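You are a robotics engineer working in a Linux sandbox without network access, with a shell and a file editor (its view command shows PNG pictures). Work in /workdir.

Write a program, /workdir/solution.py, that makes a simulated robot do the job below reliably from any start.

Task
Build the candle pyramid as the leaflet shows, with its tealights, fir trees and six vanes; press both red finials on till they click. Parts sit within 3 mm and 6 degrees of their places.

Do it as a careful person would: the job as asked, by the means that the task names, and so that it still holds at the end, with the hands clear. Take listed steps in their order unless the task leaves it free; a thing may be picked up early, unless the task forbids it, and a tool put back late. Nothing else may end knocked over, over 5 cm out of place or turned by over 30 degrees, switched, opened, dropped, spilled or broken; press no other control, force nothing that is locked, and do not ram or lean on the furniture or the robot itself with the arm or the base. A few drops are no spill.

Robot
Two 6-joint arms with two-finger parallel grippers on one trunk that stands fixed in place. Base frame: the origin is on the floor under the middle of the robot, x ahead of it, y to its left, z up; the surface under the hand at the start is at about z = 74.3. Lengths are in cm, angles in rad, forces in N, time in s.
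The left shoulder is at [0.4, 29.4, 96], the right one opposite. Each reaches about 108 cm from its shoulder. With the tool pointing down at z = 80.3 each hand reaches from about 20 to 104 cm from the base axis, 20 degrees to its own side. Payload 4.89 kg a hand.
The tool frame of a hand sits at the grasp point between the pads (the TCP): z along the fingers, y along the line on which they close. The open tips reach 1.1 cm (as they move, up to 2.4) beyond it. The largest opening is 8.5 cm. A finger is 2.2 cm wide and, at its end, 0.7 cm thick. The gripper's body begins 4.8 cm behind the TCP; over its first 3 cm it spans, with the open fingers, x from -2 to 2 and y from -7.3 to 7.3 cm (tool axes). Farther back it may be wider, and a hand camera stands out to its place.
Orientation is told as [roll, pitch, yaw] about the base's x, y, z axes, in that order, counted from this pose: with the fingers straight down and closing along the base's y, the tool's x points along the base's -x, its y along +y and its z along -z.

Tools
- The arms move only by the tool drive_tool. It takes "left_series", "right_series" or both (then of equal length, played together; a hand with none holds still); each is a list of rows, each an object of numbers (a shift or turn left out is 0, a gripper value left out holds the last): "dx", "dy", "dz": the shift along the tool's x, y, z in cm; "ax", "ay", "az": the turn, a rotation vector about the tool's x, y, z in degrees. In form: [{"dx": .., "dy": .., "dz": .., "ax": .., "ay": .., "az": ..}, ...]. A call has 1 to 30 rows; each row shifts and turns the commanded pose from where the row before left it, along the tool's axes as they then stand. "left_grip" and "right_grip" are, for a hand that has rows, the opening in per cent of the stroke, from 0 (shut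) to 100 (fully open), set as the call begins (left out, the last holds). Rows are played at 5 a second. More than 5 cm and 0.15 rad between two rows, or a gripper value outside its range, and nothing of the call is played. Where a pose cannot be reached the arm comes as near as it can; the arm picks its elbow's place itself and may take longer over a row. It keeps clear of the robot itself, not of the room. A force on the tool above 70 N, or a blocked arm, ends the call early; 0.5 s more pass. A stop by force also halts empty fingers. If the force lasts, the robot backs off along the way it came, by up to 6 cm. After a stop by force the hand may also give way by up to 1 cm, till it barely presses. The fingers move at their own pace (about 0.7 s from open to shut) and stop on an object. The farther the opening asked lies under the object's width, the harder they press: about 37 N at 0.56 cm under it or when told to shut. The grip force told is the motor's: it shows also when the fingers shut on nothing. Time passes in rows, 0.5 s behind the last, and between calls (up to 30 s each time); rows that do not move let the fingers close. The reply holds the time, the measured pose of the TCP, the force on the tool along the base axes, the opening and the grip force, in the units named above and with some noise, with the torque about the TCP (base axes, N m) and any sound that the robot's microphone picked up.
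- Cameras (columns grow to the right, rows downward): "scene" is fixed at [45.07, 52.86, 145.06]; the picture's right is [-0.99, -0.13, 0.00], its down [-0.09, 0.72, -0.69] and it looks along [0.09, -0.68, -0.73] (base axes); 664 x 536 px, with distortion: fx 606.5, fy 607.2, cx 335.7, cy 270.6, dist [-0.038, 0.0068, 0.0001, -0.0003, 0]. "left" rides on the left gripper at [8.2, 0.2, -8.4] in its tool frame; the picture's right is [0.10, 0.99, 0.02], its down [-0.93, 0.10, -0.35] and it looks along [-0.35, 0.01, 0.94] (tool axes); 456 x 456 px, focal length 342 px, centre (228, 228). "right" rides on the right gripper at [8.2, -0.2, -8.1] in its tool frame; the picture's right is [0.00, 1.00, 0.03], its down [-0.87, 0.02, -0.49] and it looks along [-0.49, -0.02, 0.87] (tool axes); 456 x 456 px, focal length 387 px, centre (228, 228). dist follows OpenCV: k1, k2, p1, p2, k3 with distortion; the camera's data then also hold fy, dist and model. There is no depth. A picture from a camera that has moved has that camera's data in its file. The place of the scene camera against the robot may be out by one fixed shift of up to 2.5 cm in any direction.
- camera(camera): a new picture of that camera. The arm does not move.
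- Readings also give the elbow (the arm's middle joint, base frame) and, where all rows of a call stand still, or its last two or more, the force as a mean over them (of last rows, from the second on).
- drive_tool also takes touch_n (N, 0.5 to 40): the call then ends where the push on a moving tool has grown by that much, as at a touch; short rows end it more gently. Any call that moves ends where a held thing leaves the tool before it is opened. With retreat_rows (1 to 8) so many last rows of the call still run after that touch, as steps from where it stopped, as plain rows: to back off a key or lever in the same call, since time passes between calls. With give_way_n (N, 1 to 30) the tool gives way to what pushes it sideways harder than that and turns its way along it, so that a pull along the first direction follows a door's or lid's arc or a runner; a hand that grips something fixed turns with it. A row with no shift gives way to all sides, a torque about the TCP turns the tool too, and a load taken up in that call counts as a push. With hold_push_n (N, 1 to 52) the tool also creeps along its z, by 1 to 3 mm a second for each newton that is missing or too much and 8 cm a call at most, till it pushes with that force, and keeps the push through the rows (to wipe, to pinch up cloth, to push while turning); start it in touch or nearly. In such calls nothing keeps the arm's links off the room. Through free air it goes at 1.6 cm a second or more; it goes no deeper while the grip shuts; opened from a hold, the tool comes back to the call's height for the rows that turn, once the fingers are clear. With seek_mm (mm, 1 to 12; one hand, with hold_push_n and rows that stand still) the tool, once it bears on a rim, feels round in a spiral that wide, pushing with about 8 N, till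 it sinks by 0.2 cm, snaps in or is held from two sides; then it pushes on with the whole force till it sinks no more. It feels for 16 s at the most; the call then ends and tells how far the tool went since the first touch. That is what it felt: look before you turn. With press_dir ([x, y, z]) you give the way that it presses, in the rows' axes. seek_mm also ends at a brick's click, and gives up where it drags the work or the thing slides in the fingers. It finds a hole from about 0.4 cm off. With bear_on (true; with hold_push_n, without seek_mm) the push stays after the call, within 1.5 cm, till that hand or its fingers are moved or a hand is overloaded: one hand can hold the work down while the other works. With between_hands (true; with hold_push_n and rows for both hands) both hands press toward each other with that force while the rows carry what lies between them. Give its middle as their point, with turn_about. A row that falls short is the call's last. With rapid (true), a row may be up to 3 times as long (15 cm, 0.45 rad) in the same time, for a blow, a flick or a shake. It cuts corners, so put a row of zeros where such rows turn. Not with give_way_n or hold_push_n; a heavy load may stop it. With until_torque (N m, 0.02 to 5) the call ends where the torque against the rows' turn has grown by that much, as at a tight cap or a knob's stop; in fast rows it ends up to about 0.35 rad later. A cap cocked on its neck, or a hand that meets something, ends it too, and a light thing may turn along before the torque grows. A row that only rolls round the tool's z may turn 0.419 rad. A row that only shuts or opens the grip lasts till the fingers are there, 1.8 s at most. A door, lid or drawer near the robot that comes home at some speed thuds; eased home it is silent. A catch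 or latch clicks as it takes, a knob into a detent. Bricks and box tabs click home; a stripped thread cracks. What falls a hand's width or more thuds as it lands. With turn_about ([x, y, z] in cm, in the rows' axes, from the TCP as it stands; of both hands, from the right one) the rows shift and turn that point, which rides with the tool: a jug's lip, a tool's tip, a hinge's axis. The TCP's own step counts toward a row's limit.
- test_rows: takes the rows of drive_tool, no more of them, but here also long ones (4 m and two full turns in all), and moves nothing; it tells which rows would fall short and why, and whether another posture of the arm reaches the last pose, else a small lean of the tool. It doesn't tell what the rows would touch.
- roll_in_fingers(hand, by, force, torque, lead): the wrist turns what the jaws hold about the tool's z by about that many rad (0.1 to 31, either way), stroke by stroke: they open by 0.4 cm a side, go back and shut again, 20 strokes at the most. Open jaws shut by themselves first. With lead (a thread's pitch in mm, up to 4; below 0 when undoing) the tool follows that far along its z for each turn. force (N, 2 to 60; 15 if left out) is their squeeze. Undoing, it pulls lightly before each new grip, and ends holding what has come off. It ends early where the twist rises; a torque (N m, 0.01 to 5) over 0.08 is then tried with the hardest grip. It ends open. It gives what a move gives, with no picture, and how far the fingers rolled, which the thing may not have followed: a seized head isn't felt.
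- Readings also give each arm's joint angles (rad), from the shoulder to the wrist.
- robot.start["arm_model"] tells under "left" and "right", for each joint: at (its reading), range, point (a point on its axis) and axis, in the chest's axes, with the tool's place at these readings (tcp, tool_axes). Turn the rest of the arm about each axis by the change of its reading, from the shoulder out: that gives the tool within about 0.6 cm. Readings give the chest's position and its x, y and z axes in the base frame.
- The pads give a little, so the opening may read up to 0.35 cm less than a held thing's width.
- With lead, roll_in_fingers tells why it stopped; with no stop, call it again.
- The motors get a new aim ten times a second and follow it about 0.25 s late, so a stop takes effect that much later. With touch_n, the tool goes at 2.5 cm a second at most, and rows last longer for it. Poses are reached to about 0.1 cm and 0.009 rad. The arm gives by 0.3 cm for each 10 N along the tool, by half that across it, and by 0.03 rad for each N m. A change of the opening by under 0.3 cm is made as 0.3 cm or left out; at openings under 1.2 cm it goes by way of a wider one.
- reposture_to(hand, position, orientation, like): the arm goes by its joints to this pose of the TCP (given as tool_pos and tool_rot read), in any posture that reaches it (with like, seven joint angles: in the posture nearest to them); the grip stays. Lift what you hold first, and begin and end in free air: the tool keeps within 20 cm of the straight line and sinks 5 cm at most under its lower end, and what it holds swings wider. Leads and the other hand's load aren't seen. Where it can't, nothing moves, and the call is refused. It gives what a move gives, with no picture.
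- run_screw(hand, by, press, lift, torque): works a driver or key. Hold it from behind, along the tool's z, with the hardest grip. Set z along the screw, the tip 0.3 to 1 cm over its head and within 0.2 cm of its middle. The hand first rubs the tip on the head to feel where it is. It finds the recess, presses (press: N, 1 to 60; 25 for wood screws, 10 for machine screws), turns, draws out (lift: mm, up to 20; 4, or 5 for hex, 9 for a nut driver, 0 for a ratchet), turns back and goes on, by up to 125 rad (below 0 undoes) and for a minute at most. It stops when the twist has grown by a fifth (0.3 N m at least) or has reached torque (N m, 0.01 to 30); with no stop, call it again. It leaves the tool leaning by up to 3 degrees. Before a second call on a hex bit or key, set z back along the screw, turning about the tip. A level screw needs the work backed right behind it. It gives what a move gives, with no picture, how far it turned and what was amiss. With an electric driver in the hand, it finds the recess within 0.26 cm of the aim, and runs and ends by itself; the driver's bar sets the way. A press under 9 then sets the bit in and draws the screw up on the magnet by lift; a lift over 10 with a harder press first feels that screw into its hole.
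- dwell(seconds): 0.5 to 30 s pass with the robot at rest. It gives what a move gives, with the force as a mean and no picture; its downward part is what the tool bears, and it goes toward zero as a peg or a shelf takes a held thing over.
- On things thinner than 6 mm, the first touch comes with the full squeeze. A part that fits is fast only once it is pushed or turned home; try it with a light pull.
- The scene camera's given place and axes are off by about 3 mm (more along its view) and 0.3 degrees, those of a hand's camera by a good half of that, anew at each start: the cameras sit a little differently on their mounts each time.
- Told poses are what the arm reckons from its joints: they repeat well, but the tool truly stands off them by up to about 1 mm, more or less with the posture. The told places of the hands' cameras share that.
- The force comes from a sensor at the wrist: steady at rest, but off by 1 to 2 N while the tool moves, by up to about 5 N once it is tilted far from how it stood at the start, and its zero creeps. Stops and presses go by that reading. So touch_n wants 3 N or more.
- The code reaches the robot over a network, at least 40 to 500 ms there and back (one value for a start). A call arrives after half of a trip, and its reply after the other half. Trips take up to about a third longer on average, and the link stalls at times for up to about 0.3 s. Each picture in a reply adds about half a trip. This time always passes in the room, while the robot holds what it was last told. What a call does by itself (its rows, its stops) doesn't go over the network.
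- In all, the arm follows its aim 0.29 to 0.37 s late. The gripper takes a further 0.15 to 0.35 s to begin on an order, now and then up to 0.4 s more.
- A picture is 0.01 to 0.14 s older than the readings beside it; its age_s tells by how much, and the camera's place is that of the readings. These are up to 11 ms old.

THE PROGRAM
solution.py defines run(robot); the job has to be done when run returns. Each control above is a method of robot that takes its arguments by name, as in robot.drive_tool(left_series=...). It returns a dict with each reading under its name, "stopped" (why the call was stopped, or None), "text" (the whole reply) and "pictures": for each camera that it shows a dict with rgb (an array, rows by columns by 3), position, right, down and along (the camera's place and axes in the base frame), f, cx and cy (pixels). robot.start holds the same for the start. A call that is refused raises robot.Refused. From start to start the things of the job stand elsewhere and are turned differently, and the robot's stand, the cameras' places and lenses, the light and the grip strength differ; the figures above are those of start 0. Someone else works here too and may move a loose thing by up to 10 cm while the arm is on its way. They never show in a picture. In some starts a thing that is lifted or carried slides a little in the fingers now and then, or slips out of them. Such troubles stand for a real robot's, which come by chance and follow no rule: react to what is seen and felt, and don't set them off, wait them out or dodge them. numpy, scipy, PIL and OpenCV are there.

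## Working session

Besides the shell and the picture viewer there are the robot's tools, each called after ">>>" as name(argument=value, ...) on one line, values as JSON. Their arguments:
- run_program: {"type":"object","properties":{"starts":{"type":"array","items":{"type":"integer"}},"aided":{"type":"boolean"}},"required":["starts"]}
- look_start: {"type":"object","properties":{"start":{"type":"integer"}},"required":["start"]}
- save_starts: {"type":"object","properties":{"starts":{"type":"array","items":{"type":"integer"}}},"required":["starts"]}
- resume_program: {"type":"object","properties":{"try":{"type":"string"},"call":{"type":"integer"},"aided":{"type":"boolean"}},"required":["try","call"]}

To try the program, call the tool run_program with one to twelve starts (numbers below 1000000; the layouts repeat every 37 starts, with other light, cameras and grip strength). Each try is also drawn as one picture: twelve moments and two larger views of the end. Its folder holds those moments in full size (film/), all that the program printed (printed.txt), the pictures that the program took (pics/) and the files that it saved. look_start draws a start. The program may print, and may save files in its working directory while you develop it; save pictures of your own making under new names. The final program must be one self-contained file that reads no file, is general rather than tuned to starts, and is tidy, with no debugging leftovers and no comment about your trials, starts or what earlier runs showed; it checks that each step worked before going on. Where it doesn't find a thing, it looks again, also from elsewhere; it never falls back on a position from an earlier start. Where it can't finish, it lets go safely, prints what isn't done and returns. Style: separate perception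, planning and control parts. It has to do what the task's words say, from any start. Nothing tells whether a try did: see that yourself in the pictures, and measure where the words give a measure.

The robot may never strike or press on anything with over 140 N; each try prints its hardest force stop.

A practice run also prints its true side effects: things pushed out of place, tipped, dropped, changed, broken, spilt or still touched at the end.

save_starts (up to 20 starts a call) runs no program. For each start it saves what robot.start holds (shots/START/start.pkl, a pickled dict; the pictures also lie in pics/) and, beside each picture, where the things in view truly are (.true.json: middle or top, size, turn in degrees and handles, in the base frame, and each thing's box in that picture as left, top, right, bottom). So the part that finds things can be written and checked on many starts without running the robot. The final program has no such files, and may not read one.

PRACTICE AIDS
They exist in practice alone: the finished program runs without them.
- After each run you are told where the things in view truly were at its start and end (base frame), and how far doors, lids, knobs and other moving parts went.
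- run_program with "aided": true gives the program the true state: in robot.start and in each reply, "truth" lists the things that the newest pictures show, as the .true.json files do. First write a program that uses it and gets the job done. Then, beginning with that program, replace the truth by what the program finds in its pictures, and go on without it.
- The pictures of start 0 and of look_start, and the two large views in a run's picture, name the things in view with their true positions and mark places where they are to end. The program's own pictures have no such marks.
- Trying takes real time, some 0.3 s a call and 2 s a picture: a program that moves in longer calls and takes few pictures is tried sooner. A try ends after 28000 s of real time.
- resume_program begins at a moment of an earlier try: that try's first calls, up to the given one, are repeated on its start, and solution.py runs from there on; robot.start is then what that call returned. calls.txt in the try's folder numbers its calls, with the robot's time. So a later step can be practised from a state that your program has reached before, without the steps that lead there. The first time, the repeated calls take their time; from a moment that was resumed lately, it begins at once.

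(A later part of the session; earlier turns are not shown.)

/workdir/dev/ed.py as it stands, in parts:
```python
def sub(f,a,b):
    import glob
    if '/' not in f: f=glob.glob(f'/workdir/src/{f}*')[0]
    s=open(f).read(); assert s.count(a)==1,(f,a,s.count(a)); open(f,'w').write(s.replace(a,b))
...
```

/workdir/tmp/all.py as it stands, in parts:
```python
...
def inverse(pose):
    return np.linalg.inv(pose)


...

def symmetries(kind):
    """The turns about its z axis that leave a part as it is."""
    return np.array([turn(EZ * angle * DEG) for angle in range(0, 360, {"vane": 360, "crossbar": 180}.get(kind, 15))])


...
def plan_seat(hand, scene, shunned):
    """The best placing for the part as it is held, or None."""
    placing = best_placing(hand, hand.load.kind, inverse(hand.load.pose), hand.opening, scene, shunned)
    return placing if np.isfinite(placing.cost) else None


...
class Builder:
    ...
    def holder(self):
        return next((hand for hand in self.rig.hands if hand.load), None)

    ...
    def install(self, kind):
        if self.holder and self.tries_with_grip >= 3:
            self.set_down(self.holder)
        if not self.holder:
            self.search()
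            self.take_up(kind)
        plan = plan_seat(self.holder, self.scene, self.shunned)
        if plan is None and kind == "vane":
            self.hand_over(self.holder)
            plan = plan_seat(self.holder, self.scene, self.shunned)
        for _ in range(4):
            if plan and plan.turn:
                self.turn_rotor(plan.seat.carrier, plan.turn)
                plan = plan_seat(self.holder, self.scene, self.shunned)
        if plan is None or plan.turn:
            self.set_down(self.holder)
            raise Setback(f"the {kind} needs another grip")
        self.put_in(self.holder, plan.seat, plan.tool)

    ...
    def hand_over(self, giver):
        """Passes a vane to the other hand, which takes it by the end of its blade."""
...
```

```bash
cd /workdir && cat src/70_control.py src/45_scene.py
```

```text
# ============================================================================ control


def rows_through(start, poses):
    rows = []
    for before, after in zip([start, *poses], poses):
        step = inverse(before) @ after
        values = [*step[:3, 3], *turn_vector(step) / DEG]
        rows.append({key: round(float(v), 4) for key, v in zip(("dx", "dy", "dz", "ax", "ay", "az"), values)})
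    return rows


def blend(start, goal, share):
    rotation = turn(share * turn_vector(goal @ inverse(start)))
    return shift(share * (goal - start)[:3, 3]) @ about(start[:3, 3], rotation) @ start


def apart(first, second):
    """How far two poses are apart; 0.1 rad counts as much as 1 cm."""
    return max(norm((first - second)[:3, 3]), 10 * norm(turn_vector(first @ inverse(second))))


def straight(start, goal, step):
    """Poses on the straight way to the goal, at most step apart."""
    count = int(np.ceil(max(apart(start, goal) / step, norm(turn_vector(goal @ inverse(start))) / 0.12, 1)))
    return np.array([blend(start, goal, k / count) for k in range(1, count + 1)])


class Rig:
    """Moves the arms, works the grippers and takes the pictures."""

    def __init__(self, robot):
        self.robot, self.scene, self.palettes, self.snaps = robot, None, {}, 0
        self.hands = [Hand(side, robot.start) for side in SIDES]

    def partner(self, hand):
        return self.hands[hand is self.hands[0]]

    def ask(self, control, hand, poses, **options):
        try:
            return control(**{f"{hand.side}_series": rows_through(hand.aim, poses)}, **options)
        except self.robot.Refused as refusal:
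            raise NoWay(f"the {hand.side} arm refused ({refusal})") from refusal

    def drive(self, hand, poses, opening=None, **options):
        """Plays the poses as rows. Returns whether a touch that was asked for ended them."""
        if opening is not None:
            options[f"{hand.side}_grip"] = float(np.clip(100 * opening / 8.5, 0, 100))
        poses = list(poses)
        for _ in range(len(poses) // 30 + 6):
            if not poses:
                return False
            batch = poses[:30]
            reply = self.ask(self.robot.drive_tool, hand, batch, **options)
            for each in self.hands:
                each.read(reply)
            self.snaps += reply.get("heard", "").count("snap") - reply.get("heard", "").count("pop")
            stopped = reply["stopped"] or "out of reach" * ("out of reach" in reply["text"])
            if not stopped:
                hand.aim, poses = batch[-1], poses[30:]
            elif "as much as was asked" in stopped:
                run = (batch[-1] - hand.aim)[:3, 3]
                share = dot((hand.pose - hand.aim)[:3, 3], run) / (dot(run, run) + 1e-9)
                hand.aim = blend(hand.aim, batch[-1], np.clip(share, 0, 1))
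                return True
            else:
                hand.aim = hand.pose
                NOTE("stopped", stopped[:70], hand.opening, hand.squeeze)
                if "left the tool" not in stopped:
                    break
                if hand.load and not hand.grips:
                    self.scene.lost.append(hand.unload())
                    raise Slipped(f"a {self.scene.lost[-1].kind} slipped out of the fingers")
                poses = poses[np.argmin([apart(hand.pose, pose) for pose in batch]):]
        raise Setback(f"the {hand.side} arm did not arrive ({stopped})")

    def reaches(self, hand, poses):
        """Whether the robot itself would play the poses to the end."""
        return "fall short" not in self.ask(self.robot.test_rows, hand, poses[::-(len(poses) // 30 + 1)][::-1])["text"]

    def travel(self, hand, goal, opening=None):
        """Goes through free air to the goal if there is a way, and says whether there was."""
        obstacles, crowd = self.scene.obstacles(), self.partner(hand).spheres()
        for poses in itertools.islice(free_routes(hand, goal, obstacles, crowd, max(hand.opening, opening or 0)), 5):
            if self.reaches(hand, poses):
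                hand.trail = [*hand.trail[-60:], *poses]
                self.drive(hand, poses, opening)
                hand.aim = blend(hand.aim, hand.pose, 0.25)
                return True
            NOTE("refused", hand.side, sphere_gaps(*hand.spheres(poses), *crowd).min(), poses, self.hands)
        return False

    def go(self, hand, goal, opening=None):
        """Travels to the goal: if need be by way of the rest pose, or after the other arm has made way."""
        partner = self.partner(hand)
        if self.travel(hand, goal, opening):
            return
        for each in [hand] if partner.load else [partner, hand, partner]:
            if apart(each.pose, each.rest) > 1 and self.travel(each, each.rest) and self.travel(hand, goal, opening):
                return
        raise NoWay(f"no free way for the {hand.side} arm")

    def park(self, hand):
        """Takes the arm out of the way; a loaded one stays over the table if it can."""
        waiting = tool_pose(self.scene.base.point(-36 * hand.kinematics.mirror[1], -14, 14), np.zeros(3))
        if not (hand.load and self.travel(hand, waiting)) and apart(hand.pose, hand.rest) > 1:
            self.go(hand, hand.rest)

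    def untangle(self):
        """Brings both arms to rest, in whichever order they can get there."""
        for hand in 2 * sorted(self.hands, key=lambda each: not each.load):
            if apart(hand.pose, hand.rest) > 1:
                self.travel(hand, hand.rest)

    def rise(self, hand, height):
        """Goes straight up to the height, as far as the arm reaches."""
        poses = straight(hand.aim, shift(0, 0, max(height - hand.aim[2, 3], 0)) @ hand.aim, 3)
        self.drive(hand, poses[np.minimum.accumulate(hand.kinematics.slack(poses)) > 0])

    def slide(self, hand, goal, step=0.5, touch=None):
        """Goes straight to the goal; with touch (N) it stops at that force and says so."""
        return self.drive(hand, straight(hand.aim, goal, step), **({"touch_n": touch} if touch else {}))

    def centre(self, hand, goal, nose):
        """Goes to the goal and then nudges the tool until a point of it (nose) is in place."""
        if self.slide(hand, goal, 0.4, 4):
            return False
        for _ in range(3):
            miss = apply(goal, nose) - apply(hand.pose, nose)
            NOTE("miss", miss)
            if abs(miss[:2]).max() < 0.055:
                break
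            self.slide(hand, shift(0.8 * miss * (abs(miss) > 0.05)) @ hand.aim)
        return True

    def set_fingers(self, hand, opening):
        self.drive(hand, [hand.aim], opening)

    def grip_gently(self, hand, width):
        """Closes in short strokes, each a little tighter, until the pads just hold."""
        for under in np.arange(0.15, 0.36, 0.04):
            self.set_fingers(hand, width - under + 0.4)
            self.set_fingers(hand, width - under)
            NOTE("gentle", under, hand.opening - width, hand.squeeze)
            if hand.squeeze > 2.8:
                break

    def back_off(self, hand):
        self.slide(hand, hand.aim @ shift(0, 0, -APPROACH), 1.2)

    def press(self, hand, direction, force=52):
        """Pushes harder and harder, up to the force, until something snaps home; then eases off."""
        start, snaps = hand.aim, self.snaps
        for _ in range(20):
            if self.snaps > snaps or -dot(hand.force, direction) > force:
                break
            self.slide(hand, shift(0.15 * direction) @ hand.aim)
            NOTE("pressing", hand.force, local(start, hand.pose[:3, 3]), self.snaps)
        self.slide(hand, start)

    def view(self, hand):
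        """A picture by the hand's camera, taken once the arm has settled."""
        time.sleep(0.45)
        picture = self.robot.camera(camera=hand.side)["pictures"][hand.side]
        hand.pose = told_pose(picture) @ inverse(hand.told_mount)
        view = View(picture, told_pose(picture) @ hand.correction, hand.side,
                    {each.side: each.pose for each in self.hands}, [each.fingers() for each in self.hands])
        view.palette = self.palettes.get(hand.side)
        return view

    def look(self, hand, target, distance, penalty, sees=None):
        """Brings the hand's camera to a good place (see vantage) and takes a picture there."""
        partner = self.partner(hand)
        crowd = partner.spheres() if partner.load else hand.neighbour
        trouble = NoWay(f"the {hand.side} camera finds no place to look from")
        for pose in itertools.islice(vantages(hand, target, distance, penalty, self.scene.obstacles(), crowd, sees), 4):
            try:
                self.go(hand, pose)
                return self.view(hand)
            except NoWay as setback:
                NOTE("look failed", str(setback))
                trouble = setback
        raise trouble

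    def look_round(self, hand, points, elevation, screens, earlier=(), count=2):
        """Close views of some points from well apart, past the bodies that may screen them."""
        target, views = points.mean(0), []

        def penalty(directions, _):
            return (25 * (np.arcsin(directions[:, 2]) - elevation * DEG) ** 2
                    + sum(14 * (directions @ unit(view.eye - target)) ** 2 for view in views)
                    + sum(5 * (directions @ unit(view.eye - target)) ** 2 for view in earlier))

        def sees(eye):
            return not any(body.screens(points, eye, 0.25).any() for body in screens)

        for _ in range(count):
            views.append(self.look(hand, target, 20, penalty, sees))
        return views


@dataclass(eq=False)
class Seat:
    """The place of one part on the body that carries it."""
    kind: str
    carrier: Body
    offset: np.ndarray
    part: Body = None

    @property
    def pose(self):
        pose = self.carrier.pose @ self.offset
        pose[:3, 3] = self.carrier.point(self.offset[:3, 3])
        return pose

    @property
    def depth(self):
        return JOINTS[self.kind][2] * self.carrier.scale

    def perches(self):
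        """The part as it would sit here, and as it might be stuck on the way."""
        turns = range(0, 180, 12) if self.kind == "crossbar" else [0]
        heights = [0, self.depth / 2, self.depth] + [-3.4] * (self.kind == "crossbar")
        return [self.part.at(self.pose @ shift(0, 0, height) @ turn(EZ * angle * DEG)) for height in heights for angle in turns]

    @property
    def is_met(self):
        """Whether its part sits as it should. A rotor may stand at any turn, and a vane has play in its slot."""
        pose, part = self.pose, self.part
        if self.kind in RIDERS.values():
            there, here = (local(self.carrier.pose, each[:3, 3]) * [1, 1, 0] for each in (pose, part.pose))
            pose = self.carrier.pose @ turn_onto(there, here) @ inverse(self.carrier.pose) @ pose
        change = inverse(aligned(self.kind, part.pose, pose)) @ part.pose
        NOTE("placed", self.kind, change[:3, 3], turn_vector(change) / DEG)
        play = 1.5 if self.kind == "vane" else 1.0
        return norm(change[:3, 3]) < 0.3 * play and norm(turn_vector(change)) < 6 * DEG * play


class Scene:
    """Where everything is believed to be."""

    def __init__(self, base):
        self.base, self.loose, self.lost, self.seats, self.unseen = base, [], [], [], []
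        self.add_seats(base)

    def add_seats(self, carrier):
        self.seats += [Seat(kind, carrier, offset) for kind, (on, offsets, _) in JOINTS.items()
                       if on == carrier.kind for offset in offsets]

    def fill(self, seat, part):
        seat.part = part
        self.add_seats(part)

    def empty(self, seat):
        for above in [each for each in self.seats if each.carrier is seat.part]:
            self.empty(above)
            self.seats.remove(above)
        seat.part = None

    def lose(self, part):
        self.loose.remove(part)
        self.lost.append(part)

    def free_seats(self, kind):
        return [seat for seat in self.seats if seat.kind == kind and not seat.part]

    def built(self, kind=None):
        return [seat.part for seat in self.seats if seat.part and kind in (None, seat.kind)]

    def riders(self, carrier):
        """The body and all that is built on it."""
        above = [seat.part for seat in self.seats if seat.carrier is carrier and seat.part]
        return [carrier] + [rider for part in above for rider in self.riders(part)]

    def move(self, body, pose):
        change = pose @ inverse(body.pose)
        for rider in self.riders(body):
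            rider.pose = change @ rider.pose

    def move_board(self, pose):
        for part in self.loose:
            if ground_height(*local(self.base.pose, part.middle)[:2] / self.base.scale) > TABLE_Z:
                part.pose = pose @ inverse(self.base.pose) @ part.pose
        self.move(self.base, pose)

    def on_board(self, shapes):
        return [Body(shape, self.base.pose, self.base.scale) for shape in shapes]

    def things(self, *without):
        """All that can hide something."""
        return [body for body in [self.base, *self.on_board(BOARD[1:]), *self.loose, *self.built()]
                if body not in without]

    def furniture(self):
        return self.on_board([BOARD[0], *KEEP_OUT]) + [Body(TRUNK, np.eye(4))]

    def obstacles(self, *without):
        return self.things(*without) + self.furniture() + self.on_board(self.unseen)

    def fall_cost(self, points):
        """How bad it would be to drop a part from each point: least from low over the bare board."""
        x, y, z = local(self.base.pose, points).T
        return 0.08 * z + np.clip(MAT[2] + 6 - y, 0, 10) + 2 * (np.hypot(x, y) < 14)

    def area_round(self, point, reach):
        x, y, _ = local(self.base.pose, point)
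        return x - reach, x + reach, max(y - reach, WHOLE_TABLE[2]), min(y + reach, WHOLE_TABLE[3])
```

```bash
cd /workdir/dev && cat e.py ed.py | head -60; cat build.py; cat sb.sh lg.sh; cat wrap.py
```

```text
from ed import *
sub('55',"self.squeeze > 1.2","self.squeeze > 0.7")
sub('70','''    def back_off(self''','''    def grip_gently(self, hand, width):
        """Closes in short strokes, each a little tighter, until the pads just hold."""
        for under in np.arange(0.15, 0.36, 0.04):
            self.set_fingers(hand, width - under + 0.4)
            self.set_fingers(hand, width - under)
            NOTE("gentle", under, hand.opening - width, hand.squeeze)
            if hand.squeeze > 2.8:
                break

    def back_off(self''')
sub('80','def close_on(self, hand, tool, grasp, squeeze=0.8):','def close_on(self, hand, tool, grasp, gently=False):')
sub('80','''            rig.set_fingers(hand, grasp.width - squeeze)
''','''            if gently:
                rig.grip_gently(hand, grasp.width)
            else:
                rig.set_fingers(hand, grasp.width - 0.8)
''')
sub('80','0.25 if kind == "tealight" else 0.8)','gently=kind == "tealight")')
def sub(f,a,b):
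    import glob
    if '/' not in f: f=glob.glob(f'/workdir/src/{f}*')[0]
    s=open(f).read(); assert s.count(a)==1,(f,a,s.count(a)); open(f,'w').write(s.replace(a,b))
def redef(f,start,new):
    """replace the def/class that begins with `start` (incl. indentation) by new text"""
    import glob,re
    if '/' not in f: f=glob.glob(f'/workdir/src/{f}*')[0]
    L=open(f).read().split('\n'); idx=[i for i,l in enumerate(L) if l.startswith(start)]; assert len(idx)==1,(start,idx)
    i=idx[0]; ind=len(start)-len(start.lstrip()); j=i+1
    while j<len(L) and (not L[j].strip() or len(L[j])-len(L[j].lstrip())>ind): j+=1
    while not L[j-1].strip(): j-=1
    open(f,'w').write('\n'.join(L[:i]+(new.strip('\n').split('\n') if new else [])+L[j:]))
"""build.py [final] [stop=N] [resume=runfolder:k]  (k = index of 'state' line)"""
import glob,sys,base64,re
src=''.join(open(f).read() for f in sorted(glob.glob('/workdir/src/*.py'))); A=dict((a.split('=')+[1])[:2] for a in sys.argv[1:])
src=re.sub(r'\n{4,}','\n\n\n',src)
if 'final' in A: src=''.join(l for l in src.splitlines(True) if not l.lstrip().startswith('NOTE('))
else:
    state=''
    if 'resume' in A:
        d,k=A['resume'].split(':'); L=[l.split() for l in open(f'/workdir/runs/{d}/log.txt') if re.match(r'\d+ \d+ \d+ ',l)]; i=[j for j,l in enumerate(L) if l[3]=='state'][int(k)]
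        state=base64.b64encode(open(f'/workdir/runs/{d}/log.pkl','rb').read()[int(L[i][0]):int(L[i+1][0])]).decode(); print('resume at call',int(L[i][1])+len(open(f'/workdir/runs/{d}/calls.txt').readlines())-int(L[-1][1]))
    src+=open('/workdir/dev/wrap.py').read()+f'_STOP={A.get("stop",0)}\n_STATE="{state}"\n'
open('/workdir/solution.py','w').write(src)
#!/bin/sh
# sb.sh runprefix : setbacks per run
for d in /workdir/runs/$1*; do echo "== $(basename $d): $(grep -E '^[0-9]+ [0-9]+ [0-9]+ (PRINT|stopped)' $d/log.txt | sed -E 's/^[0-9]+ [0-9]+ //; s/PRINT (Setback: )?//; s/stopped stopped in row [0-9]+ \((left|right) hand\)//; s/; the comm[a-z]*//' | cut -c1-70 | head -${2:-14} | tr '\n' '|')"; done
#!/bin/sh
# lg.sh folder [from-line] [count] : compact log
grep -vE '^[0-9]+ [0-9]+ [0-9]+ (there|checked$|miss|state|crossbar|hub|turntable|post|tealight|tree|finial|vane)' /workdir/runs/$1/log.txt | sed -E 's/([^0-9])0\.([0-9])/\1.\2/g; s/-\.00/0/g; s/([ [])\.00/\10/g' | tail -n +${2:-1} | head -${3:-80} | cut -c1-170


# ---- dev wrapper
import pickle,io,base64,time,traceback,builtins
np.set_printoptions(suppress=True,precision=2,linewidth=200)
_REG={'base':BASE,'trunk':TRUNK,**SHAPES,**{f'b{i}':s for i,s in enumerate(BOARD)},**{f'k{i}':s for i,s in enumerate(KEEP_OUT)},**{f'u{i}':s for i,s in enumerate(UNSURVEYED)}}
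_INV={id(s):k for k,s in _REG.items()}
class _Robot:
    def __init__(s,r): s.r=r; s.start=r.start; s.Refused=r.Refused; s.n=0; s.t=0; s.ids={}; s.keep=[]
    def __getattr__(s,name):
        def f(**k):
            s.n+=1; rep=getattr(s.r,name)(**k); s.t=rep.get('time_s',s.t)
            for c,p in rep.get('pictures',{}).items(): s.ids[id(p['rgb'])]=f'{s.n+1:03d}_{c}'
            extra=[l for l in rep['text'].split('\n') if l and not l.startswith(('left_','right_','chest','time_s','left joints','right joints'))]
            if name=='drive_tool' or 'fall short' in rep['text']: print(s.n,s.t,{a:(len(b) if 'series' in a else b) for a,b in k.items()},extra,{a:b for a,b in rep.items() if a not in s.start and 'allow' not in a and 'mean' not in a},file=_F['raw'],flush=True)
            return rep
        return f
class _P(pickle.Pickler):
    def persistent_id(s,o):
        if isinstance(o,_Robot): return ('robot',)
        if isinstance(o,type) and globals().get(o.__name__) is o and o is not Rotation: return ('cls',o.__name__)
        if isinstance(o,Shape):
            if id(o) in _INV: return ('shape',_INV[id(o)])
            if o.solids[0].paint==BLACK: return ('finger',round(2*float(o.solids[0].top[:,1].min()),1))
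        if isinstance(o,View): return ('view',_F['robot'].ids.get(id(o.rgb)),{k:v for k,v in vars(o).items() if k not in('rgb','paints','channels','chroma')})
class _U(pickle.Unpickler):
    folder=None
    def persistent_load(s,p):
        if p[0]=='robot': return _F.get('robot')
        if p[0]=='cls': return globals()[p[1]]
        if p[0]=='shape': return _REG[p[1]]
        if p[0]=='finger': return finger_shape(p[1])
        v=View.__new__(View); v.__dict__.update(p[2]); v.paints={}; v.name=p[1]
        if s.folder: v.rgb=cv2.imread(_picfile(s.folder,p[1]))[...,::-1].copy()
        return v
_F={}
def _txt(a):
    if isinstance(a,(bool,np.bool_,str,int,dict)) or a is None: return str(a)
    if isinstance(a,(float,np.floating)): return f'{a:.2f}'
    if isinstance(a,np.ndarray): return '['+' '.join(f'{x:.2f}' for x in a.ravel())+']' if a.size<10 else ''
    if isinstance(a,(list,tuple)) and not any(isinstance(x,(View,Body)) or isinstance(x,tuple) and isinstance(x[0],Body) for x in a): return ' '.join(map(_txt,a))
    return ''
def NOTE(*a):
    if 'log' not in _F: return
    r=_F['robot']; pos=_F['pkl'].tell(); _P(_F['pkl']).dump(a); _F['pkl'].flush()
    builtins.print(pos,r.n,round(r.t),' '.join(filter(None,map(_txt,a))),file=_F['log'],flush=True)
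    if a[0]=='state' and _STOP and len(a[1].scene.built())>=_STOP: raise KeyboardInterrupt
def print(*a,**k):
    if 'file' not in k: NOTE('PRINT',*a)
    if 'file' in k or not str(a[0]).startswith('Setback'): builtins.print(*a,**k)
_run=run
def run(robot):
    _F.update(robot=_Robot(robot),log=open('log.txt','w'),pkl=open('log.pkl','wb'),raw=open('raw.txt','w'))
    if _STATE:
        b=_U(io.BytesIO(base64.b64decode(_STATE))).load()[1]
        Builder.__init__=lambda s,r: s.__dict__.update(b.__dict__); Builder.survey=lambda s:None; b.rig.__dict__.setdefault("snaps",0)
    try: _run(_F['robot'])
    except KeyboardInterrupt: pass
    except Exception: print(traceback.format_exc()[-900:])
    NOTE('end',time.process_time())
```

```bash
cd /workdir/dev && cat > e.py <<'EOF'
from ed import *
sub('80','''        plan = plan_seat(self.holder, self.scene, self.shunned)
        if plan is None and kind == "vane":
            self.hand_over(self.holder)
            plan = plan_seat(self.holder, self.scene, self.shunned)
''','''        if kind == "vane" and not held_by_end(self.holder.load):
            self.hand_over(self.holder)
        plan = plan_seat(self.holder, self.scene, self.shunned)
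''')
sub('60','''def symmetries(kind):''','''def held_by_end(vane):
    """Whether a held vane has the fingers at the end of its blade, where they keep clear of the hub."""
    return inverse(vane.pose)[0, 3] > 5


def symmetries(kind):''')
EOF
python e.py && cd .. && python dev/build.py && python -c "import solution"
```

```text
(no output)
```

>>> run_program(starts=[24,5,14,17])

```text
start 24: the program ran to its end; ended at 1582 s after 963 calls; force stops 0; side effects: none; picture: runs/020_start24/film.png
truly, at the start (base frame, cm): red tealight middle [37.8, 38.2, 74.9], turned -10.0 degrees; red tealight middle [42.8, 13.6, 74.9], turned 178.0 degrees; red tealight middle [34.1, 9.7, 74.9], turned -162.0 degrees; turntable with spindle middle [55.3, 36.1, 84.1], turned -76.0 degrees; green fir tree middle [36.9, 25.2, 77.1], turned 166.0 degrees; green fir tree middle [48.4, 36.6, 75.1], turned 137.0 degrees; green fir tree middle [44.6, 46.2, 77.1], turned 93.0 degrees; turned post middle [53.2, 44.4, 81.8], turned -76.0 degrees; turned post middle [51.4, 52.4, 81.7], turned -115.0 degrees; brown crossbar middle [38.9, 8.8, 75.4], turned 104.0 degrees; slotted vane hub middle [71.8, -7.9, 76.0], turned 10.0 degrees; wooden vane middle [46.7, -21.9, 75.1], turned 103.0 degrees; wooden vane middle [50.6, -6.6, 75.7], turned -76.0 degrees; wooden vane middle [53.4, -18.1, 75.7], turned -76.0 degrees; wooden vane middle [57.8, -4.8, 75.7], turned -76.0 degrees; wooden vane middle [61.4, -19.0, 75.1], turned -111.0 degrees
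truly, at the end (base frame, cm): red tealight middle [53.2, 8.5, 76.8], turned -47.0 degrees; red tealight middle [59.7, 22.3, 76.8], turned -148.0 degrees; red tealight middle [62.6, 10.9, 76.8], turned -170.0 degrees; red tealight middle [50.4, 19.9, 76.8], turned -61.0 degrees; turntable with spindle middle [56.5, 15.4, 84.9], turned -123.0 degrees; green fir tree middle [56.4, 12.7, 79.8], turned 133.0 degrees; green fir tree middle [58.9, 16.7, 79.8], turned -93.0 degrees; green fir tree middle [54.3, 16.9, 79.8], turned -11.0 degrees; turned post middle [54.2, 24.7, 82.3], turned -113.0 degrees; turned post middle [58.8, 6.3, 82.3], turned -153.0 degrees; brown crossbar middle [56.5, 15.4, 88.3], turned 104.0 degrees; slotted vane hub middle [56.5, 15.4, 94.5], turned -175.0 degrees; wooden vane middle [50.7, 14.9, 94.1], turned -175.0 degrees; wooden vane middle [62.4, 15.8, 94.1], turned 5.0 degrees; wooden vane middle [59.1, 20.7, 94.1], turned 65.0 degrees; wooden vane middle [53.2, 20.3, 94.1], turned 125.0 degrees
The pyramid is built.

start 5: the program ran to its end; ended at 1796 s after 994 calls; force stops 1, the hardest at 70 N; side effects: none; picture: runs/020_start5/film.png
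truly, at the start (base frame, cm): red tealight middle [37.9, 8.9, 76.0], turned -50.0 degrees; red tealight middle [38.7, -0.2, 76.0], turned 138.0 degrees; red tealight middle [24.9, 9.5, 75.6], turned -116.0 degrees; red tealight middle [37.5, -13.4, 76.0], turned 18.0 degrees; turntable with spindle middle [53.7, 21.3, 85.5], turned -85.0 degrees; green fir tree middle [37.4, 15.6, 78.3], turned -24.0 degrees; green fir tree middle [44.9, 22.6, 78.3], turned -17.0 degrees; green fir tree middle [52.0, 43.8, 77.4], turned -68.0 degrees; turned post middle [52.9, 30.0, 83.2], turned -85.0 degrees; turned post middle [52.4, 35.9, 83.2], turned 65.0 degrees; brown crossbar middle [31.4, -0.9, 76.6], turned 96.0 degrees; slotted vane hub middle [61.7, -28.8, 77.2], turned 62.0 degrees; wooden vane middle [50.4, -28.0, 76.2], turned 176.0 degrees; wooden vane middle [36.6, -36.2, 76.1], turned -64.0 degrees; wooden vane middle [37.2, -21.0, 76.3], turned 79.0 degrees; wooden vane middle [29.6, -22.2, 75.8], turned 110.0 degrees
truly, at the end (base frame, cm): red tealight middle [57.3, -5.6, 78.0], turned -61.0 degrees; red tealight middle [46.3, 5.7, 78.0], turned -165.0 degrees; red tealight middle [47.4, -6.5, 78.0], turned -96.0 degrees; red tealight middle [56.2, 6.5, 78.0], turned 13.0 degrees; turntable with spindle middle [51.9, 0.0, 86.4], turned -139.0 degrees; green fir tree middle [54.5, 0.6, 81.1], turned 15.0 degrees; turned post middle [50.9, 9.8, 83.6], turned -126.0 degrees; turned post middle [52.7, -9.7, 83.6], turned 9.0 degrees; brown crossbar middle [51.9, 0.0, 89.8], turned 95.0 degrees; slotted vane hub middle [51.8, 0.1, 96.2], turned -105.0 degrees; wooden vane middle [50.3, -5.8, 95.9], turned -105.0 degrees; wooden vane middle [47.6, 4.4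, 95.9], turned 135.0 degrees; wooden vane middle [46.0, -1.5, 95.9], turned -165.0 degrees; wooden vane middle [53.5, 5.9, 95.9], turned 75.0 degrees; wooden vane middle [56.1, -4.3, 95.9], turned -45.0 degrees; wooden vane middle [57.7, 1.6, 95.9], turned 15.0 degrees
The pyramid is built.

start 14: the program ran to its end; ended at 1795 s after 1036 calls; force stops 1, the hardest at 70 N; side effects: none; picture: runs/020_start14/film.png
truly, at the start (base frame, cm): red tealight middle [38.4, -2.8, 75.7], turned -72.0 degrees; red tealight middle [37.0, -8.9, 75.7], turned 66.0 degrees; red tealight middle [25.9, -9.2, 75.3], turned -35.0 degrees; turntable with spindle middle [31.8, 13.6, 85.0], turned 70.0 degrees; green fir tree middle [41.5, 5.2, 77.9], turned 77.0 degrees; green fir tree middle [50.1, 3.8, 77.9], turned -29.0 degrees; green fir tree middle [42.9, 17.1, 77.9], turned -123.0 degrees; turned post middle [58.5, 15.6, 82.8], turned -96.0 degrees; turned post middle [59.1, 21.4, 82.8], turned -112.0 degrees; brown crossbar middle [30.8, -11.9, 76.2], turned 88.0 degrees; slotted vane hub middle [54.0, -33.8, 76.8], turned -96.0 degrees; wooden vane middle [29.1, -30.3, 75.6], turned -59.0 degrees; wooden vane middle [22.6, -50.4, 74.7], turned -92.0 degrees; wooden vane middle [37.8, -32.5, 76.6], turned -96.0 degrees; wooden vane middle [32.9, -51.4, 75.5], turned 141.0 degrees; wooden vane middle [45.4, -33.3, 76.6], turned -96.0 degrees
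truly, at the end (base frame, cm): red tealight middle [45.8, -18.9, 77.6], turned -118.0 degrees; red tealight middle [55.7, -20.1, 77.6], turned 29.0 degrees; red tealight middle [57.0, -8.0, 77.6], turned -1.0 degrees; red tealight middle [47.2, -6.9, 77.6], turned -81.0 degrees; turntable with spindle middle [51.4, -13.5, 86.0], turned -8.0 degrees; green fir tree middle [51.0, -16.2, 80.7], turned 110.0 degrees; green fir tree middle [49.3, -11.8, 80.7], turned -62.0 degrees; green fir tree middle [53.9, -12.5, 80.7], turned 87.0 degrees; turned post middle [50.3, -23.1, 83.2], turned -87.0 degrees; turned post middle [52.4, -3.8, 83.2], turned -85.0 degrees; brown crossbar middle [51.4, -13.5, 89.4], turned 84.0 degrees; slotted vane hub middle [51.4, -13.5, 95.8], turned -159.0 degrees; wooden vane middle [50.5, -19.4, 95.4], turned -99.0 degrees; wooden vane middle [52.4, -7.5, 95.4], turned 81.0 degrees; wooden vane middle [45.8, -15.6, 95.4], turned -159.0 degrees; wooden vane middle [46.7, -9.7, 95.4], turned 141.0 degrees
The pyramid is built.

start 17: the program ran to its end; ended at 1558 s after 936 calls; force stops 0; side effects: none; picture: runs/020_start17/film.png
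truly, at the start (base frame, cm): red tealight middle [68.8, 12.9, 75.8], turned -43.0 degrees; red tealight middle [71.0, -1.8, 75.8], turned -26.0 degrees; red tealight middle [70.6, -7.5, 75.8], turned -19.0 degrees; red tealight middle [72.5, -12.0, 75.8], turned -82.0 degrees; turntable with spindle middle [86.0, 17.6, 84.8], turned -84.0 degrees; green fir tree middle [75.8, 16.0, 78.0], turned -13.0 degrees; green fir tree middle [75.1, 19.3, 78.1], turned -84.0 degrees; green fir tree middle [81.5, 37.8, 77.2], turned -122.0 degrees; turned post middle [85.2, 25.9, 82.6], turned -131.0 degrees; turned post middle [84.6, 31.4, 82.6], turned -84.0 degrees; brown crossbar middle [65.7, -6.1, 76.4], turned 100.0 degrees; slotted vane hub middle [90.9, -21.1, 77.0], turned -84.0 degrees; wooden vane middle [67.7, -26.8, 76.1], turned 110.0 degrees; wooden vane middle [61.6, -26.3, 75.2], turned 65.0 degrees; wooden vane middle [75.5, -23.1, 76.7], turned -84.0 degrees; wooden vane middle [76.7, -45.4, 75.2], turned 158.0 degrees
truly, at the end (base frame, cm): red tealight middle [79.0, 2.7, 77.7], turned -8.0 degrees; red tealight middle [89.6, -7.9, 77.7], turned -49.0 degrees; red tealight middle [88.4, 3.6, 77.7], turned -20.0 degrees; red tealight middle [80.2, -8.9, 77.7], turned -18.0 degrees; turntable with spindle middle [84.3, -2.6, 85.7], turned 76.0 degrees; green fir tree middle [83.6, -0.1, 80.6], turned 161.0 degrees; green fir tree middle [82.5, -4.5, 80.6], turned -13.0 degrees; green fir tree middle [86.8, -3.3, 80.6], turned 46.0 degrees; turned post middle [85.2, -11.8, 83.1], turned -160.0 degrees; turned post middle [83.4, 6.6, 83.1], turned -111.0 degrees; brown crossbar middle [84.3, -2.6, 89.0], turned 96.0 degrees; slotted vane hub middle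 [84.3, -2.6, 95.0], turned 113.0 degrees; wooden vane middle [82.1, 2.7, 94.7], turned 113.0 degrees; wooden vane middle [87.8, 1.9, 94.7], turned 53.0 degrees; wooden vane middle [90.0, -3.4, 94.7], turned -7.0 degrees; wooden vane middle [86.5, -7.9, 94.7], turned -67.0 degrees
The pyramid is built.
```

```bash
cd /workdir && dev/sb.sh 020 20
```

```text
== 020_start14: 171 a tealight is no longer where it was.|625 : the held thing left the tool 0.70 0.10|625 a post slipped out of the fingers.|1056 a hub is no longer where it was.|1608 : the force on the tool passed its limit  2.69 0.40|1608 the right arm did not arrive (stopped in row 1 (right hand): the |1795 The pyramid is built.|
== 020_start17: 888 a hub is no longer where it was.|1558 The pyramid is built.|
== 020_start24: 492 the tree needs another grip.|892 : the held thing left the tool 0.95 0.10|892 a hub slipped out of the fingers.|1582 The pyramid is built.|
== 020_start5: 837 the finial needs another grip.|968 the finial needs another grip.|1725 : the force on the tool passed its limit  2.40 0.10|1725 the right arm did not arrive (stopped in row 1 (right hand): the |1796 The pyramid is built.|
```

View /workdir/runs/020_start5/film.png

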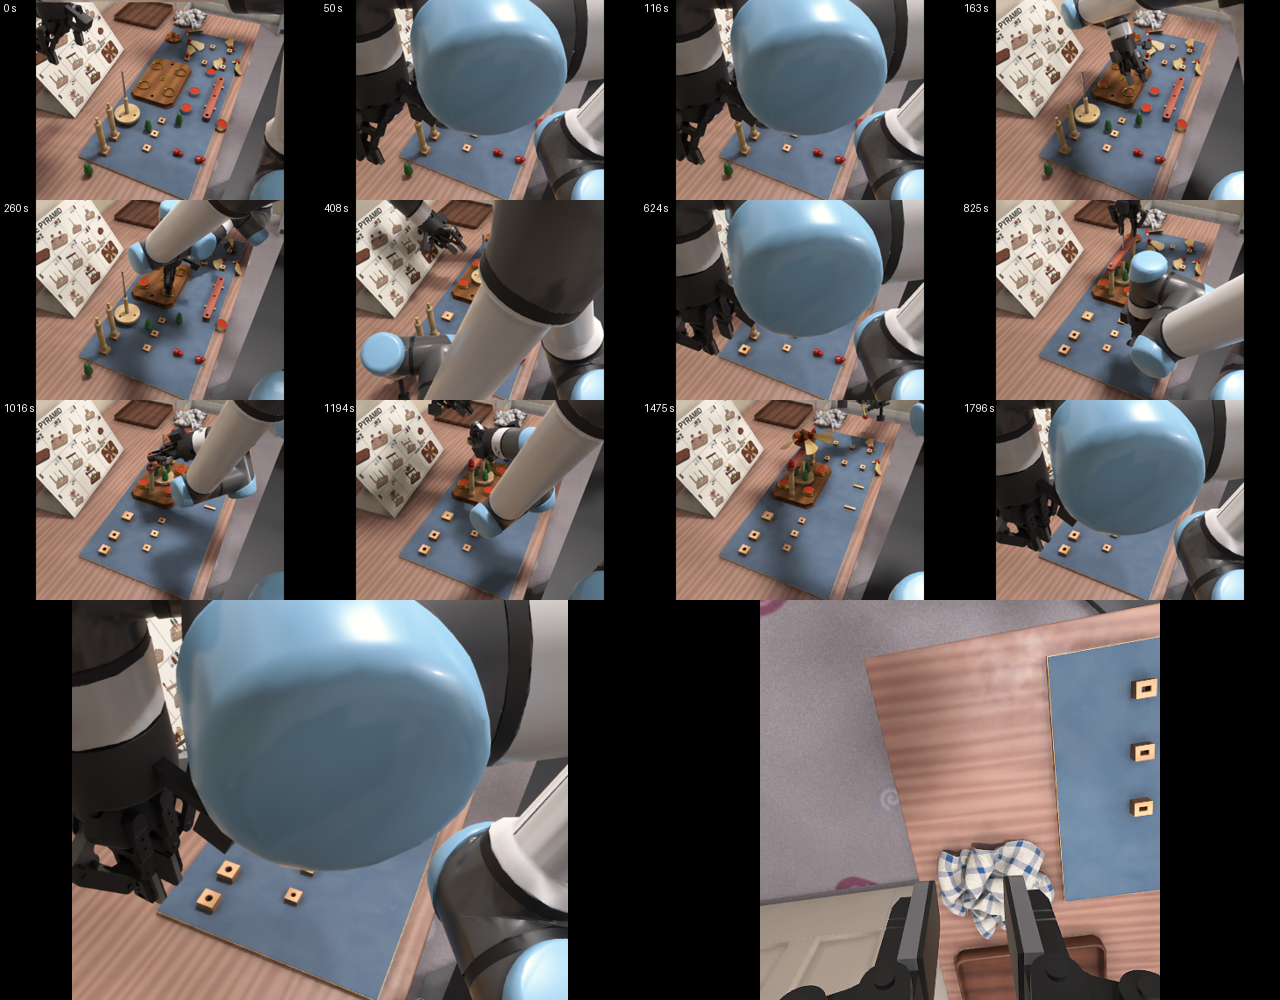

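```bash
cd /workdir && for r in 020_start5 020_start14; do echo == $r; dev/lg.sh $r 1 5000 | grep -B6 -A9 "passed its limit" | head -18; grep -B3 -A2 "passed its limit" runs/$r/raw.txt | cut -c1-330; done
```

```text
== 020_start5
1891350 933 1682 refit vane .45 [.05 -.01 .05] [-.25 -2.65 -1.43]
1899824 939 1690 refit vane .44 [-.01 .01 .02] [-.40 .11 -.14]
1908983 942 1699 gripped False .24 .32 80.80 [2.40 .50 1.00]
1909217 945 1702 refit vane .43 [-.17 -.01 .04] [-1.74 3.08 -5.61]
1915838 947 1707 turning hub -150.00 28
1915976 952 1717 gripped False 1.71 1.76 51.80 [-.70 -.30 2.90]
1916210 954 1725 stopped stopped in row 1 (right hand): the force on the tool passed its limit  2.40 .10
1916326 954 1725 PRINT Setback: the right arm did not arrive (stopped in row 1 (right hand): the force on the tool passed its limit at 70 N (the readings are from after t
1916552 966 1747 refit vane .39 [.09 .06 -.01] [1.22 -3.14 5.58] hub .44 [.01 .11 0] [3.00 .68 -.19]
1925918 970 1756 felt False 1.65 -.07 [-2.00 -1.10 3.10]
1926150 974 1759 refit vane .44 [.02 0 .09] [-.57 3.27 .26] hub .42 [.01 -.05 -.05] [.30 .01 -.47]
1933972 974 1759 placed vane [.14 0 .10] [-.54 4.11 1.89]
1934217 994 1796 refit tealight .43 [-.02 -.08 -.02] [-2.37 -.44 -.48] base .52 [-.04 .01 -.06] [.07 .06 .03]
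1943890 994 1796 placed tealight [.07 -.12 .10] [-2.75 -1.71 0]
1944139 994 1796 refit tealight .52 [.06 .01 -.09] [-.09 -3.22 13.01] base .52 [0 0 0] [.03 .01 .01]
1953812 994 1796 placed tealight [.01 -.01 -.01] [-.24 -1.44 0]
1954061 994 1796 refit tealight .52 [.01 .02 -.04] [1.13 .66 -1.27] base .52 [0 0 0] [.01 0 0]
951 1715.5 {'right_series': 4, 'touch_n': 4} [] {}
952 1717.4 {'right_series': 1, 'right_grip': 10.704919649119931} [] {}
953 1723.7 {'right_series': 27} [] {}
954 1725.0 {'right_series': 1, 'right_grip': 31.881390237355223} ['stops so far: 1, the hardest at 70 N', 'stopped in row 1 (right hand): the force on the tool passed its limit at 70 N (the readings are from after the stop); the commanded pose is now the measured one'] {'stops so far': '1, the hardest at 70 N', 'stopped in row 1
956 1729.4 {'right_series': 15} ['stops so far: 1, the hardest at 70 N'] {'stops so far': '1, the hardest at 70 N'}
958 1734.7 {'left_series': 20} ['stops so far: 1, the hardest at 70 N'] {'stops so far': '1, the hardest at 70 N'}
== 020_start14
1789546 914 1568 refit vane .57 [.07 -.03 -.10] [.60 -.32 -.23]
1798020 920 1574 refit vane .53 [0 -.01 0] [.21 -.07 .20]
1807179 923 1583 gripped False .24 .29 71.70 [3.00 2.80 -.60]
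1807413 926 1586 refit vane .49 [.09 -.01 .09] [1.10 .54 -.51]
1814043 928 1592 turning hub -75.00 15
1814181 933 1603 gripped False 1.70 1.76 60.50 [-.80 -.70 3.30]
1814415 935 1608 stopped stopped in row 1 (right hand): the force on the tool passed its limit  2.69 .40
1814531 935 1608 PRINT Setback: the right arm did not arrive (stopped in row 1 (right hand): the force on the tool passed its limit at 70 N (the readings are from after t
1814757 947 1629 refit vane .42 [-.05 -.02 -.08] [-1.59 -1.00 .55] hub .46 [-.08 .04 -.03] [2.26 2.41 .29]
1823942 950 1637 felt False 1.66 -.08 [1.30 2.00 3.20]
1824174 954 1640 refit vane .51 [-.01 -.09 .09] [.82 4.12 -1.75] hub .48 [.07 -.04 -.01] [-1.29 -.81 -2.86]
1831996 954 1640 placed vane [.11 0 .10] [-.51 3.64 .98]
1875809 960 1651 inspected vane .42 .09 150.54
1883199 960 1651 pickup vane right 7.06 1.11 14.49 [35.97 -54.32 77.09]
1893098 966 1663 gripped False 1.11 1.15 63.70 [-2.00 0 -.10]
1893332 968 1665 refit vane .44 [-.18 -.02 .01] [-.18 9.46 -.91]
1899954 977 1686 refit vane .46 [.03 -.04 -.08] [.52 -.75 .52]
932 1600.7 {'right_series': 3, 'touch_n': 4} [] {}
933 1603.1 {'right_series': 1, 'right_grip': 10.611844775729223} [] {}
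934 1606.7 {'right_series': 14} [] {}
935 1607.9 {'right_series': 1, 'right_grip': 31.788315363964518} ['stops so far: 1, the hardest at 70 N', 'stopped in row 1 (right hand): the force on the tool passed its limit at 70 N (the readings are from after the stop); the commanded pose is now the measured one'] {'stops so far': '1, the hardest at 70 N', 'stopped in row 1
937 1611.7 {'right_series': 12} ['stops so far: 1, the hardest at 70 N'] {'stops so far': '1, the hardest at 70 N'}
939 1617.1 {'left_series': 20} ['stops so far: 1, the hardest at 70 N'] {'stops so far': '1, the hardest at 70 N'}
```

```bash
cd /workdir && cat src/20_models.py; grep -A1 "passed its limit" runs/020_start5/raw.txt | head -1 | cut -c330-900
```

```text
# ============================================================================ part models
# Every part has its z axis upward as it stands in the pyramid. The whole kit shares one
# scale, which is measured on the base plate.

WOOD, BROWN, RED, GREEN, FELT, TABLE, BRASS, STEEL, HOLE, BLACK = range(10)

POST_X = 9.625
RING_CENTRES = [(a * 5.985, b * 4.925) for b in (1, -1) for a in (-1, 1)]
BEARING_TOP, BEARING_DEPTH = 0.27, 1.18
DISC_FOOT, DISC_TOP, SPINDLE_TOP = 1.6, 2.57, 20.19
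TREE_HOLES = [2.72 * heading((120 * k - 90) * DEG) + DISC_TOP * EZ for k in range(3)]
TREE_PEG = 0.85
POST_PEG, POST_SHOULDER, POST_TOP = 1.3, 13.32, 15.52
BAR_HEIGHT = 1.16
HUB_DISC, HUB_BORE = 1.31, 2.3
SLOTS = [turn(EZ * 60 * k * DEG) @ shift(2.618, 0, HUB_DISC) for k in range(6)]
TENON, BLOCK_TOP = 1.27, 1.66
BLADE_PITCH = 27.7 * DEG
BLADE = shift(0, 0, 0.943) @ turn(EX * BLADE_PITCH)
FINIAL_TOP = 2.96
MAT, MAT_Z, TABLE_Z = (-39.45, 39.45, -24.0, 10.5), -1.9, -2.8


def base_shape():
    plate = [Prism(mirrored([(11.778, 5.99), (9.863, 7.906)]), -1.41, 0, BROWN),
             Prism(mirrored([(12.13, 6.17), (10.04, 8.26)]), MAT_Z, -1.41, BROWN),
             Lathe([(1.03, 0), (1.03, BEARING_TOP), (0, BEARING_TOP)], BRASS)]
    rings = [Ring(1.96, 2.263, 0.51, BRASS, centre) for centre in RING_CENTRES]
    return Shape(plate + rings, [round_hole(side * POST_X * EX, 0.53) for side in (1, -1)], 0.4)


def tealight_shape():
    return Shape([Lathe([(0, 0), (1.845, 0), (1.845, 1.4)], STEEL),
                  Lathe([(1.5, 1.44), (1.755, 1.5), (0, 1.5)], RED)])


def turntable_shape():
    return Shape([Lathe([(0, 0), (0.2, 0), (0.285, 0.12), (0.285, DISC_FOOT)], STEEL),
                  Lathe([(0, DISC_FOOT), (4.16, DISC_FOOT), (4.16, DISC_TOP), (0.666, DISC_TOP),
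                         (0.666, 9.35), (0.45, 9.55), (0, 9.55)], WOOD),
                  Lathe([(0.285, 9.55), (0.285, 19.98), (0.12, SPINDLE_TOP), (0, SPINDLE_TOP)], STEEL)],
                 [round_hole(hole, 0.33) for hole in TREE_HOLES])


def tree_shape():
    return Shape([Lathe([(0, 0), (0.21, 0), (0.283, 0.07), (0.283, TREE_PEG)], WOOD),
                  Lathe([(0, TREE_PEG), (0.665, TREE_PEG), (0.665, 1.62)], BROWN),
                  Lathe([(0, 1.62), (1.147, 1.62), (1.147, 2.5), (0.61, 3.36), (0.968, 3.36), (0.968, 3.62),
                         (0.45, 4.57), (0.69, 4.57), (0.69, 4.85), (0, 6.24)], GREEN)], spacing=0.15)


def post_shape():
    return Shape([Lathe([(0, 0), (0.4, 0), (0.48, 0.08), (0.48, POST_PEG), (0.958, POST_PEG), (0.958, 2.68),
                         (0.7, 2.96), (0.9, 3.51), (0.67, 4.01), (0.862, 4.71), (0.862, 10.2), (0.68, 10.9),
                         (0.9, 11.4), (0.68, 11.87), (0.958, 12.12), (0.958, POST_SHOULDER),
                         (0.383, POST_SHOULDER), (0.383, 15.42), (0.28, POST_TOP), (0, POST_TOP)], WOOD)])


def crossbar_shape():
    corner = [10.28, 0.54] + 0.695 * heading(np.array([0, 30, 60, 90]) * DEG)[:, :2]
    holes = [round_hole(np.array([x, 0, z]), 0.44, facing)
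             for x in (-POST_X, 0, POST_X) for z, facing in ((BAR_HEIGHT, 1), (0, -1))]
    return Shape([Prism(mirrored(corner), 0, BAR_HEIGHT, BROWN)], holes, 0.3)


def finial_shape():
    return Shape([Lathe([(0, 0), (0.92, 0), (0.92, 1.09), (0.55, 1.38), (0.81, 1.73), (0.81, 2.03),
                         (0.56, 2.38), (0, FINIAL_TOP)], RED)], [round_hole(np.zeros(3), 0.42, -1)], 0.15)


def hub_shape():
    underside = shift(0, 0, -HUB_DISC) @ turn(EX * np.pi)
    holes = [slot(pose @ face, 0.523, 0.296) for pose in SLOTS for face in (np.eye(4), underside)]
    return Shape([Lathe([(0, 0), (3.555, 0), (3.555, HUB_DISC), (0.844, HUB_DISC), (0.844, 3.54),
                         (0.51, 3.96), (0, 3.96)], BROWN)], holes + [round_hole(np.zeros(3), 0.38, -1)])


def blade_half_width(x):
    return 0.58 + 0.242 * x


def vane_shape():
    half = np.array([(7.298, 0.327), (7.1, 0.9), (6.621, 1.667), (6.36, 1.923), (5.95, 2.02), (0.45, 0.69)])
    return Shape([Prism(rectangle(0.733, 0.548), 0, BLOCK_TOP, RED),
                  Prism(rectangle(0.458, 0.222), -TENON, 0, WOOD),
                  Prism(np.vstack([half, half[::-1] * [1, -1]]), -0.12, 0.12, WOOD, BLADE)], spacing=0.15)


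BASE = base_shape()
SHAPES = {"tealight": tealight_shape(), "turntable": turntable_shape(), "tree": tree_shape(),
          "post": post_shape(), "crossbar": crossbar_shape(), "finial": finial_shape(),
          "hub": hub_shape(), "vane": vane_shape()}
KINDS = {shape: kind for kind, shape in SHAPES.items()}
COUNTS = {"tealight": 4, "turntable": 1, "tree": 3, "post": 2, "crossbar": 1, "finial": 2, "hub": 1, "vane": 6}

# In the leaflet's order: what carries each kind, its places there, and how far it slides in.
JOINTS = {"tealight": ("base", [shift(x, y, 0.09) for x, y in RING_CENTRES], 0.42),
          "turntable": ("base", [shift(0, 0, BEARING_TOP - BEARING_DEPTH)], BEARING_DEPTH),
          "tree": ("turntable", [shift(hole - TREE_PEG * EZ) for hole in TREE_HOLES], TREE_PEG),
          "post": ("base", [shift(side * POST_X, 0, -POST_PEG) for side in (1, -1)], POST_PEG),
          "crossbar": ("base", [shift(0, 0, POST_SHOULDER - POST_PEG)], POST_TOP - POST_SHOULDER),
          "finial": ("post", [shift(0, 0, POST_SHOULDER + BAR_HEIGHT)], POST_TOP - POST_SHOULDER - BAR_HEIGHT),
          "hub": ("turntable", [shift(0, 0, SPINDLE_TOP - HUB_BORE)], HUB_BORE),
          "vane": ("hub", SLOTS, TENON)}
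RIDERS = {"turntable": "tree", "hub": "vane"}


def box(x0, x1, y0, y1, z0, z1, paint=WOOD):
    return Prism(np.array([(x1, y0), (x1, y1), (x0, y1), (x0, y0)], float), z0, z1, paint)


def board_shapes():
    """The kit's board with its holders, in the frame of the base plate that is fixed to it."""
    holders = [(x, y, 1.16, 0.96, 1.37) for x in (16.89, 28.95) for y in (-3.75, -11.27, -18.8)]
    holders += [(x, -7.23, 1.06, 1.06, 0.91) for x in (-17.87, -23.65, -29.44)]
    holders += [(x, 3.88, 1.35, 1.35, 1.37) for x in (-29.44, -35.24)] + [(-20.75, 3.88, 1.5, 1.5, 1.55)]
    holders += [(x, -20.07, 0.48, 2.0, 0.74) for x in (-5.79, 5.79)]
    return ([Shape([box(*MAT, TABLE_Z, MAT_Z, FELT)], spacing=2.0)]
            + [Shape([box(x - a, x + a, y - b, y + b, MAT_Z, MAT_Z + h)]) for x, y, a, b, h in holders])


def keep_out_shapes():
    """Room left for the table, the leaflet's stand, the tray and the cloth, in the same frame."""
    leaflet = Prism(np.array([(22, TABLE_Z), (60, TABLE_Z), (60, 30), (33, 30)], float), -30, 30, WOOD,
                    frame(np.zeros(3), EZ, EX))
    return [Shape([solid], spacing=5.0) for solid in (
        box(-70, 70, -29.5, 60, TABLE_Z - 4, TABLE_Z), leaflet, box(32, 62, 17, 50, TABLE_Z, 0),
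        box(43, 62, 0, 15, TABLE_Z, 1.5))]


BOARD, KEEP_OUT = board_shapes(), keep_out_shapes()
UNSURVEYED = [Shape([box(-48, right, -28, 16, TABLE_Z, top)], spacing=5.0) for right, top in ((-10, 20), (50, 5))]
TRUNK = Shape([box(-30, 16, -70, 70, 0, 81)], spacing=10.0)


def ground_height(x, y, inset=0.0):
    """The height of base plate, board or table at a place in the base plate's frame."""
    return np.select([np.max([abs(x) - 11.8, abs(y) - 7.9, 0.7 * (abs(x) + abs(y) - 17.8)], 0) < -inset,
                      np.max([abs(x) - MAT[1], MAT[2] - y, y - MAT[3]], 0) < -inset], [0, MAT_Z], TABLE_Z)


def tip_reach(opening):
    """How far the finger tips stand beyond the TCP; the linkage swings them out as they close."""
    return np.sqrt(5.715 ** 2 - (opening / 2 - 0.57) ** 2) - 3.28


@lru_cache(maxsize=None)
def finger_shape(opening):
    tip, gap = tip_reach(opening), opening / 2
    solids = []
    for half_x, y0, y1, z0, z1 in ((1.1, gap, gap + 0.7, tip - 3.75, tip),
                                   (0.8, gap + 0.7, gap + 1.4, tip - 4.5, tip - 0.6),
                                   (1.9, gap, gap + 3.3, tip - 7.5, tip - 4.0),
                                   (2.0, 0, 7.2, -10, -4.8), (4.0, 0, 4.2, -28, -8)):
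        solids += [box(-half_x, half_x, y0, y1, z0, z1, BLACK), box(-half_x, half_x, -y1, -y0, z0, z1, BLACK)]
    return Shape(solids, spacing=2.0)


@lru_cache(maxsize=None)
def hand_spheres(opening):
    """Spheres (x, y, z, radius) that fill the gripper and its camera, in the tool frame."""
    tip, gap = tip_reach(opening), opening / 2
    finger = [(x, gap + 0.35, tip - back, 0.35)
              for x in (-0.75, -0.25, 0.25, 0.75) for back in (0.35, 0.95, 1.7, 2.5, 3.4)]
    finger += [(0, gap + 0.75, tip - back, 0.72) for back in (1.25, 2.3, 3.4)]
    finger += [(x, gap + 0.8, tip - 4.7, 0.8) for x in (-1.1, 1.1)]
    knuckle, elbow = np.array([gap + 2.2, tip - 5.3]), np.array([5.3 + 0.23 * gap, -6.6 - 0.5 * gap])
    finger += [(x, *(knuckle + k * (elbow - knuckle)), 1.1) for x in (-0.6, 0.6) for k in (0, 0.35, 0.7, 1)]
    finger += [(0, 1.2, -6.7, 2.0), (0, 2.5, -8.5, 2.1)]
    body = [(0, 0, z, 4.2) for z in (-12, -15, -18, -21, -24, -27)]
    body += [(-5, 0, -9.4, 1.9), (-5, 0, -11.5, 1.9), (8.2, 0, -9.9, 2.3), (5.6, 0, -11.2, 1.5)]
    return np.vstack([finger, np.array(finger) * [1, -1, 1, 1], body])

1 (right hand)': 'the force on the tool passed its limit at 70 N (the readings are from after the stop); the commanded pose is now the measured one'}
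```

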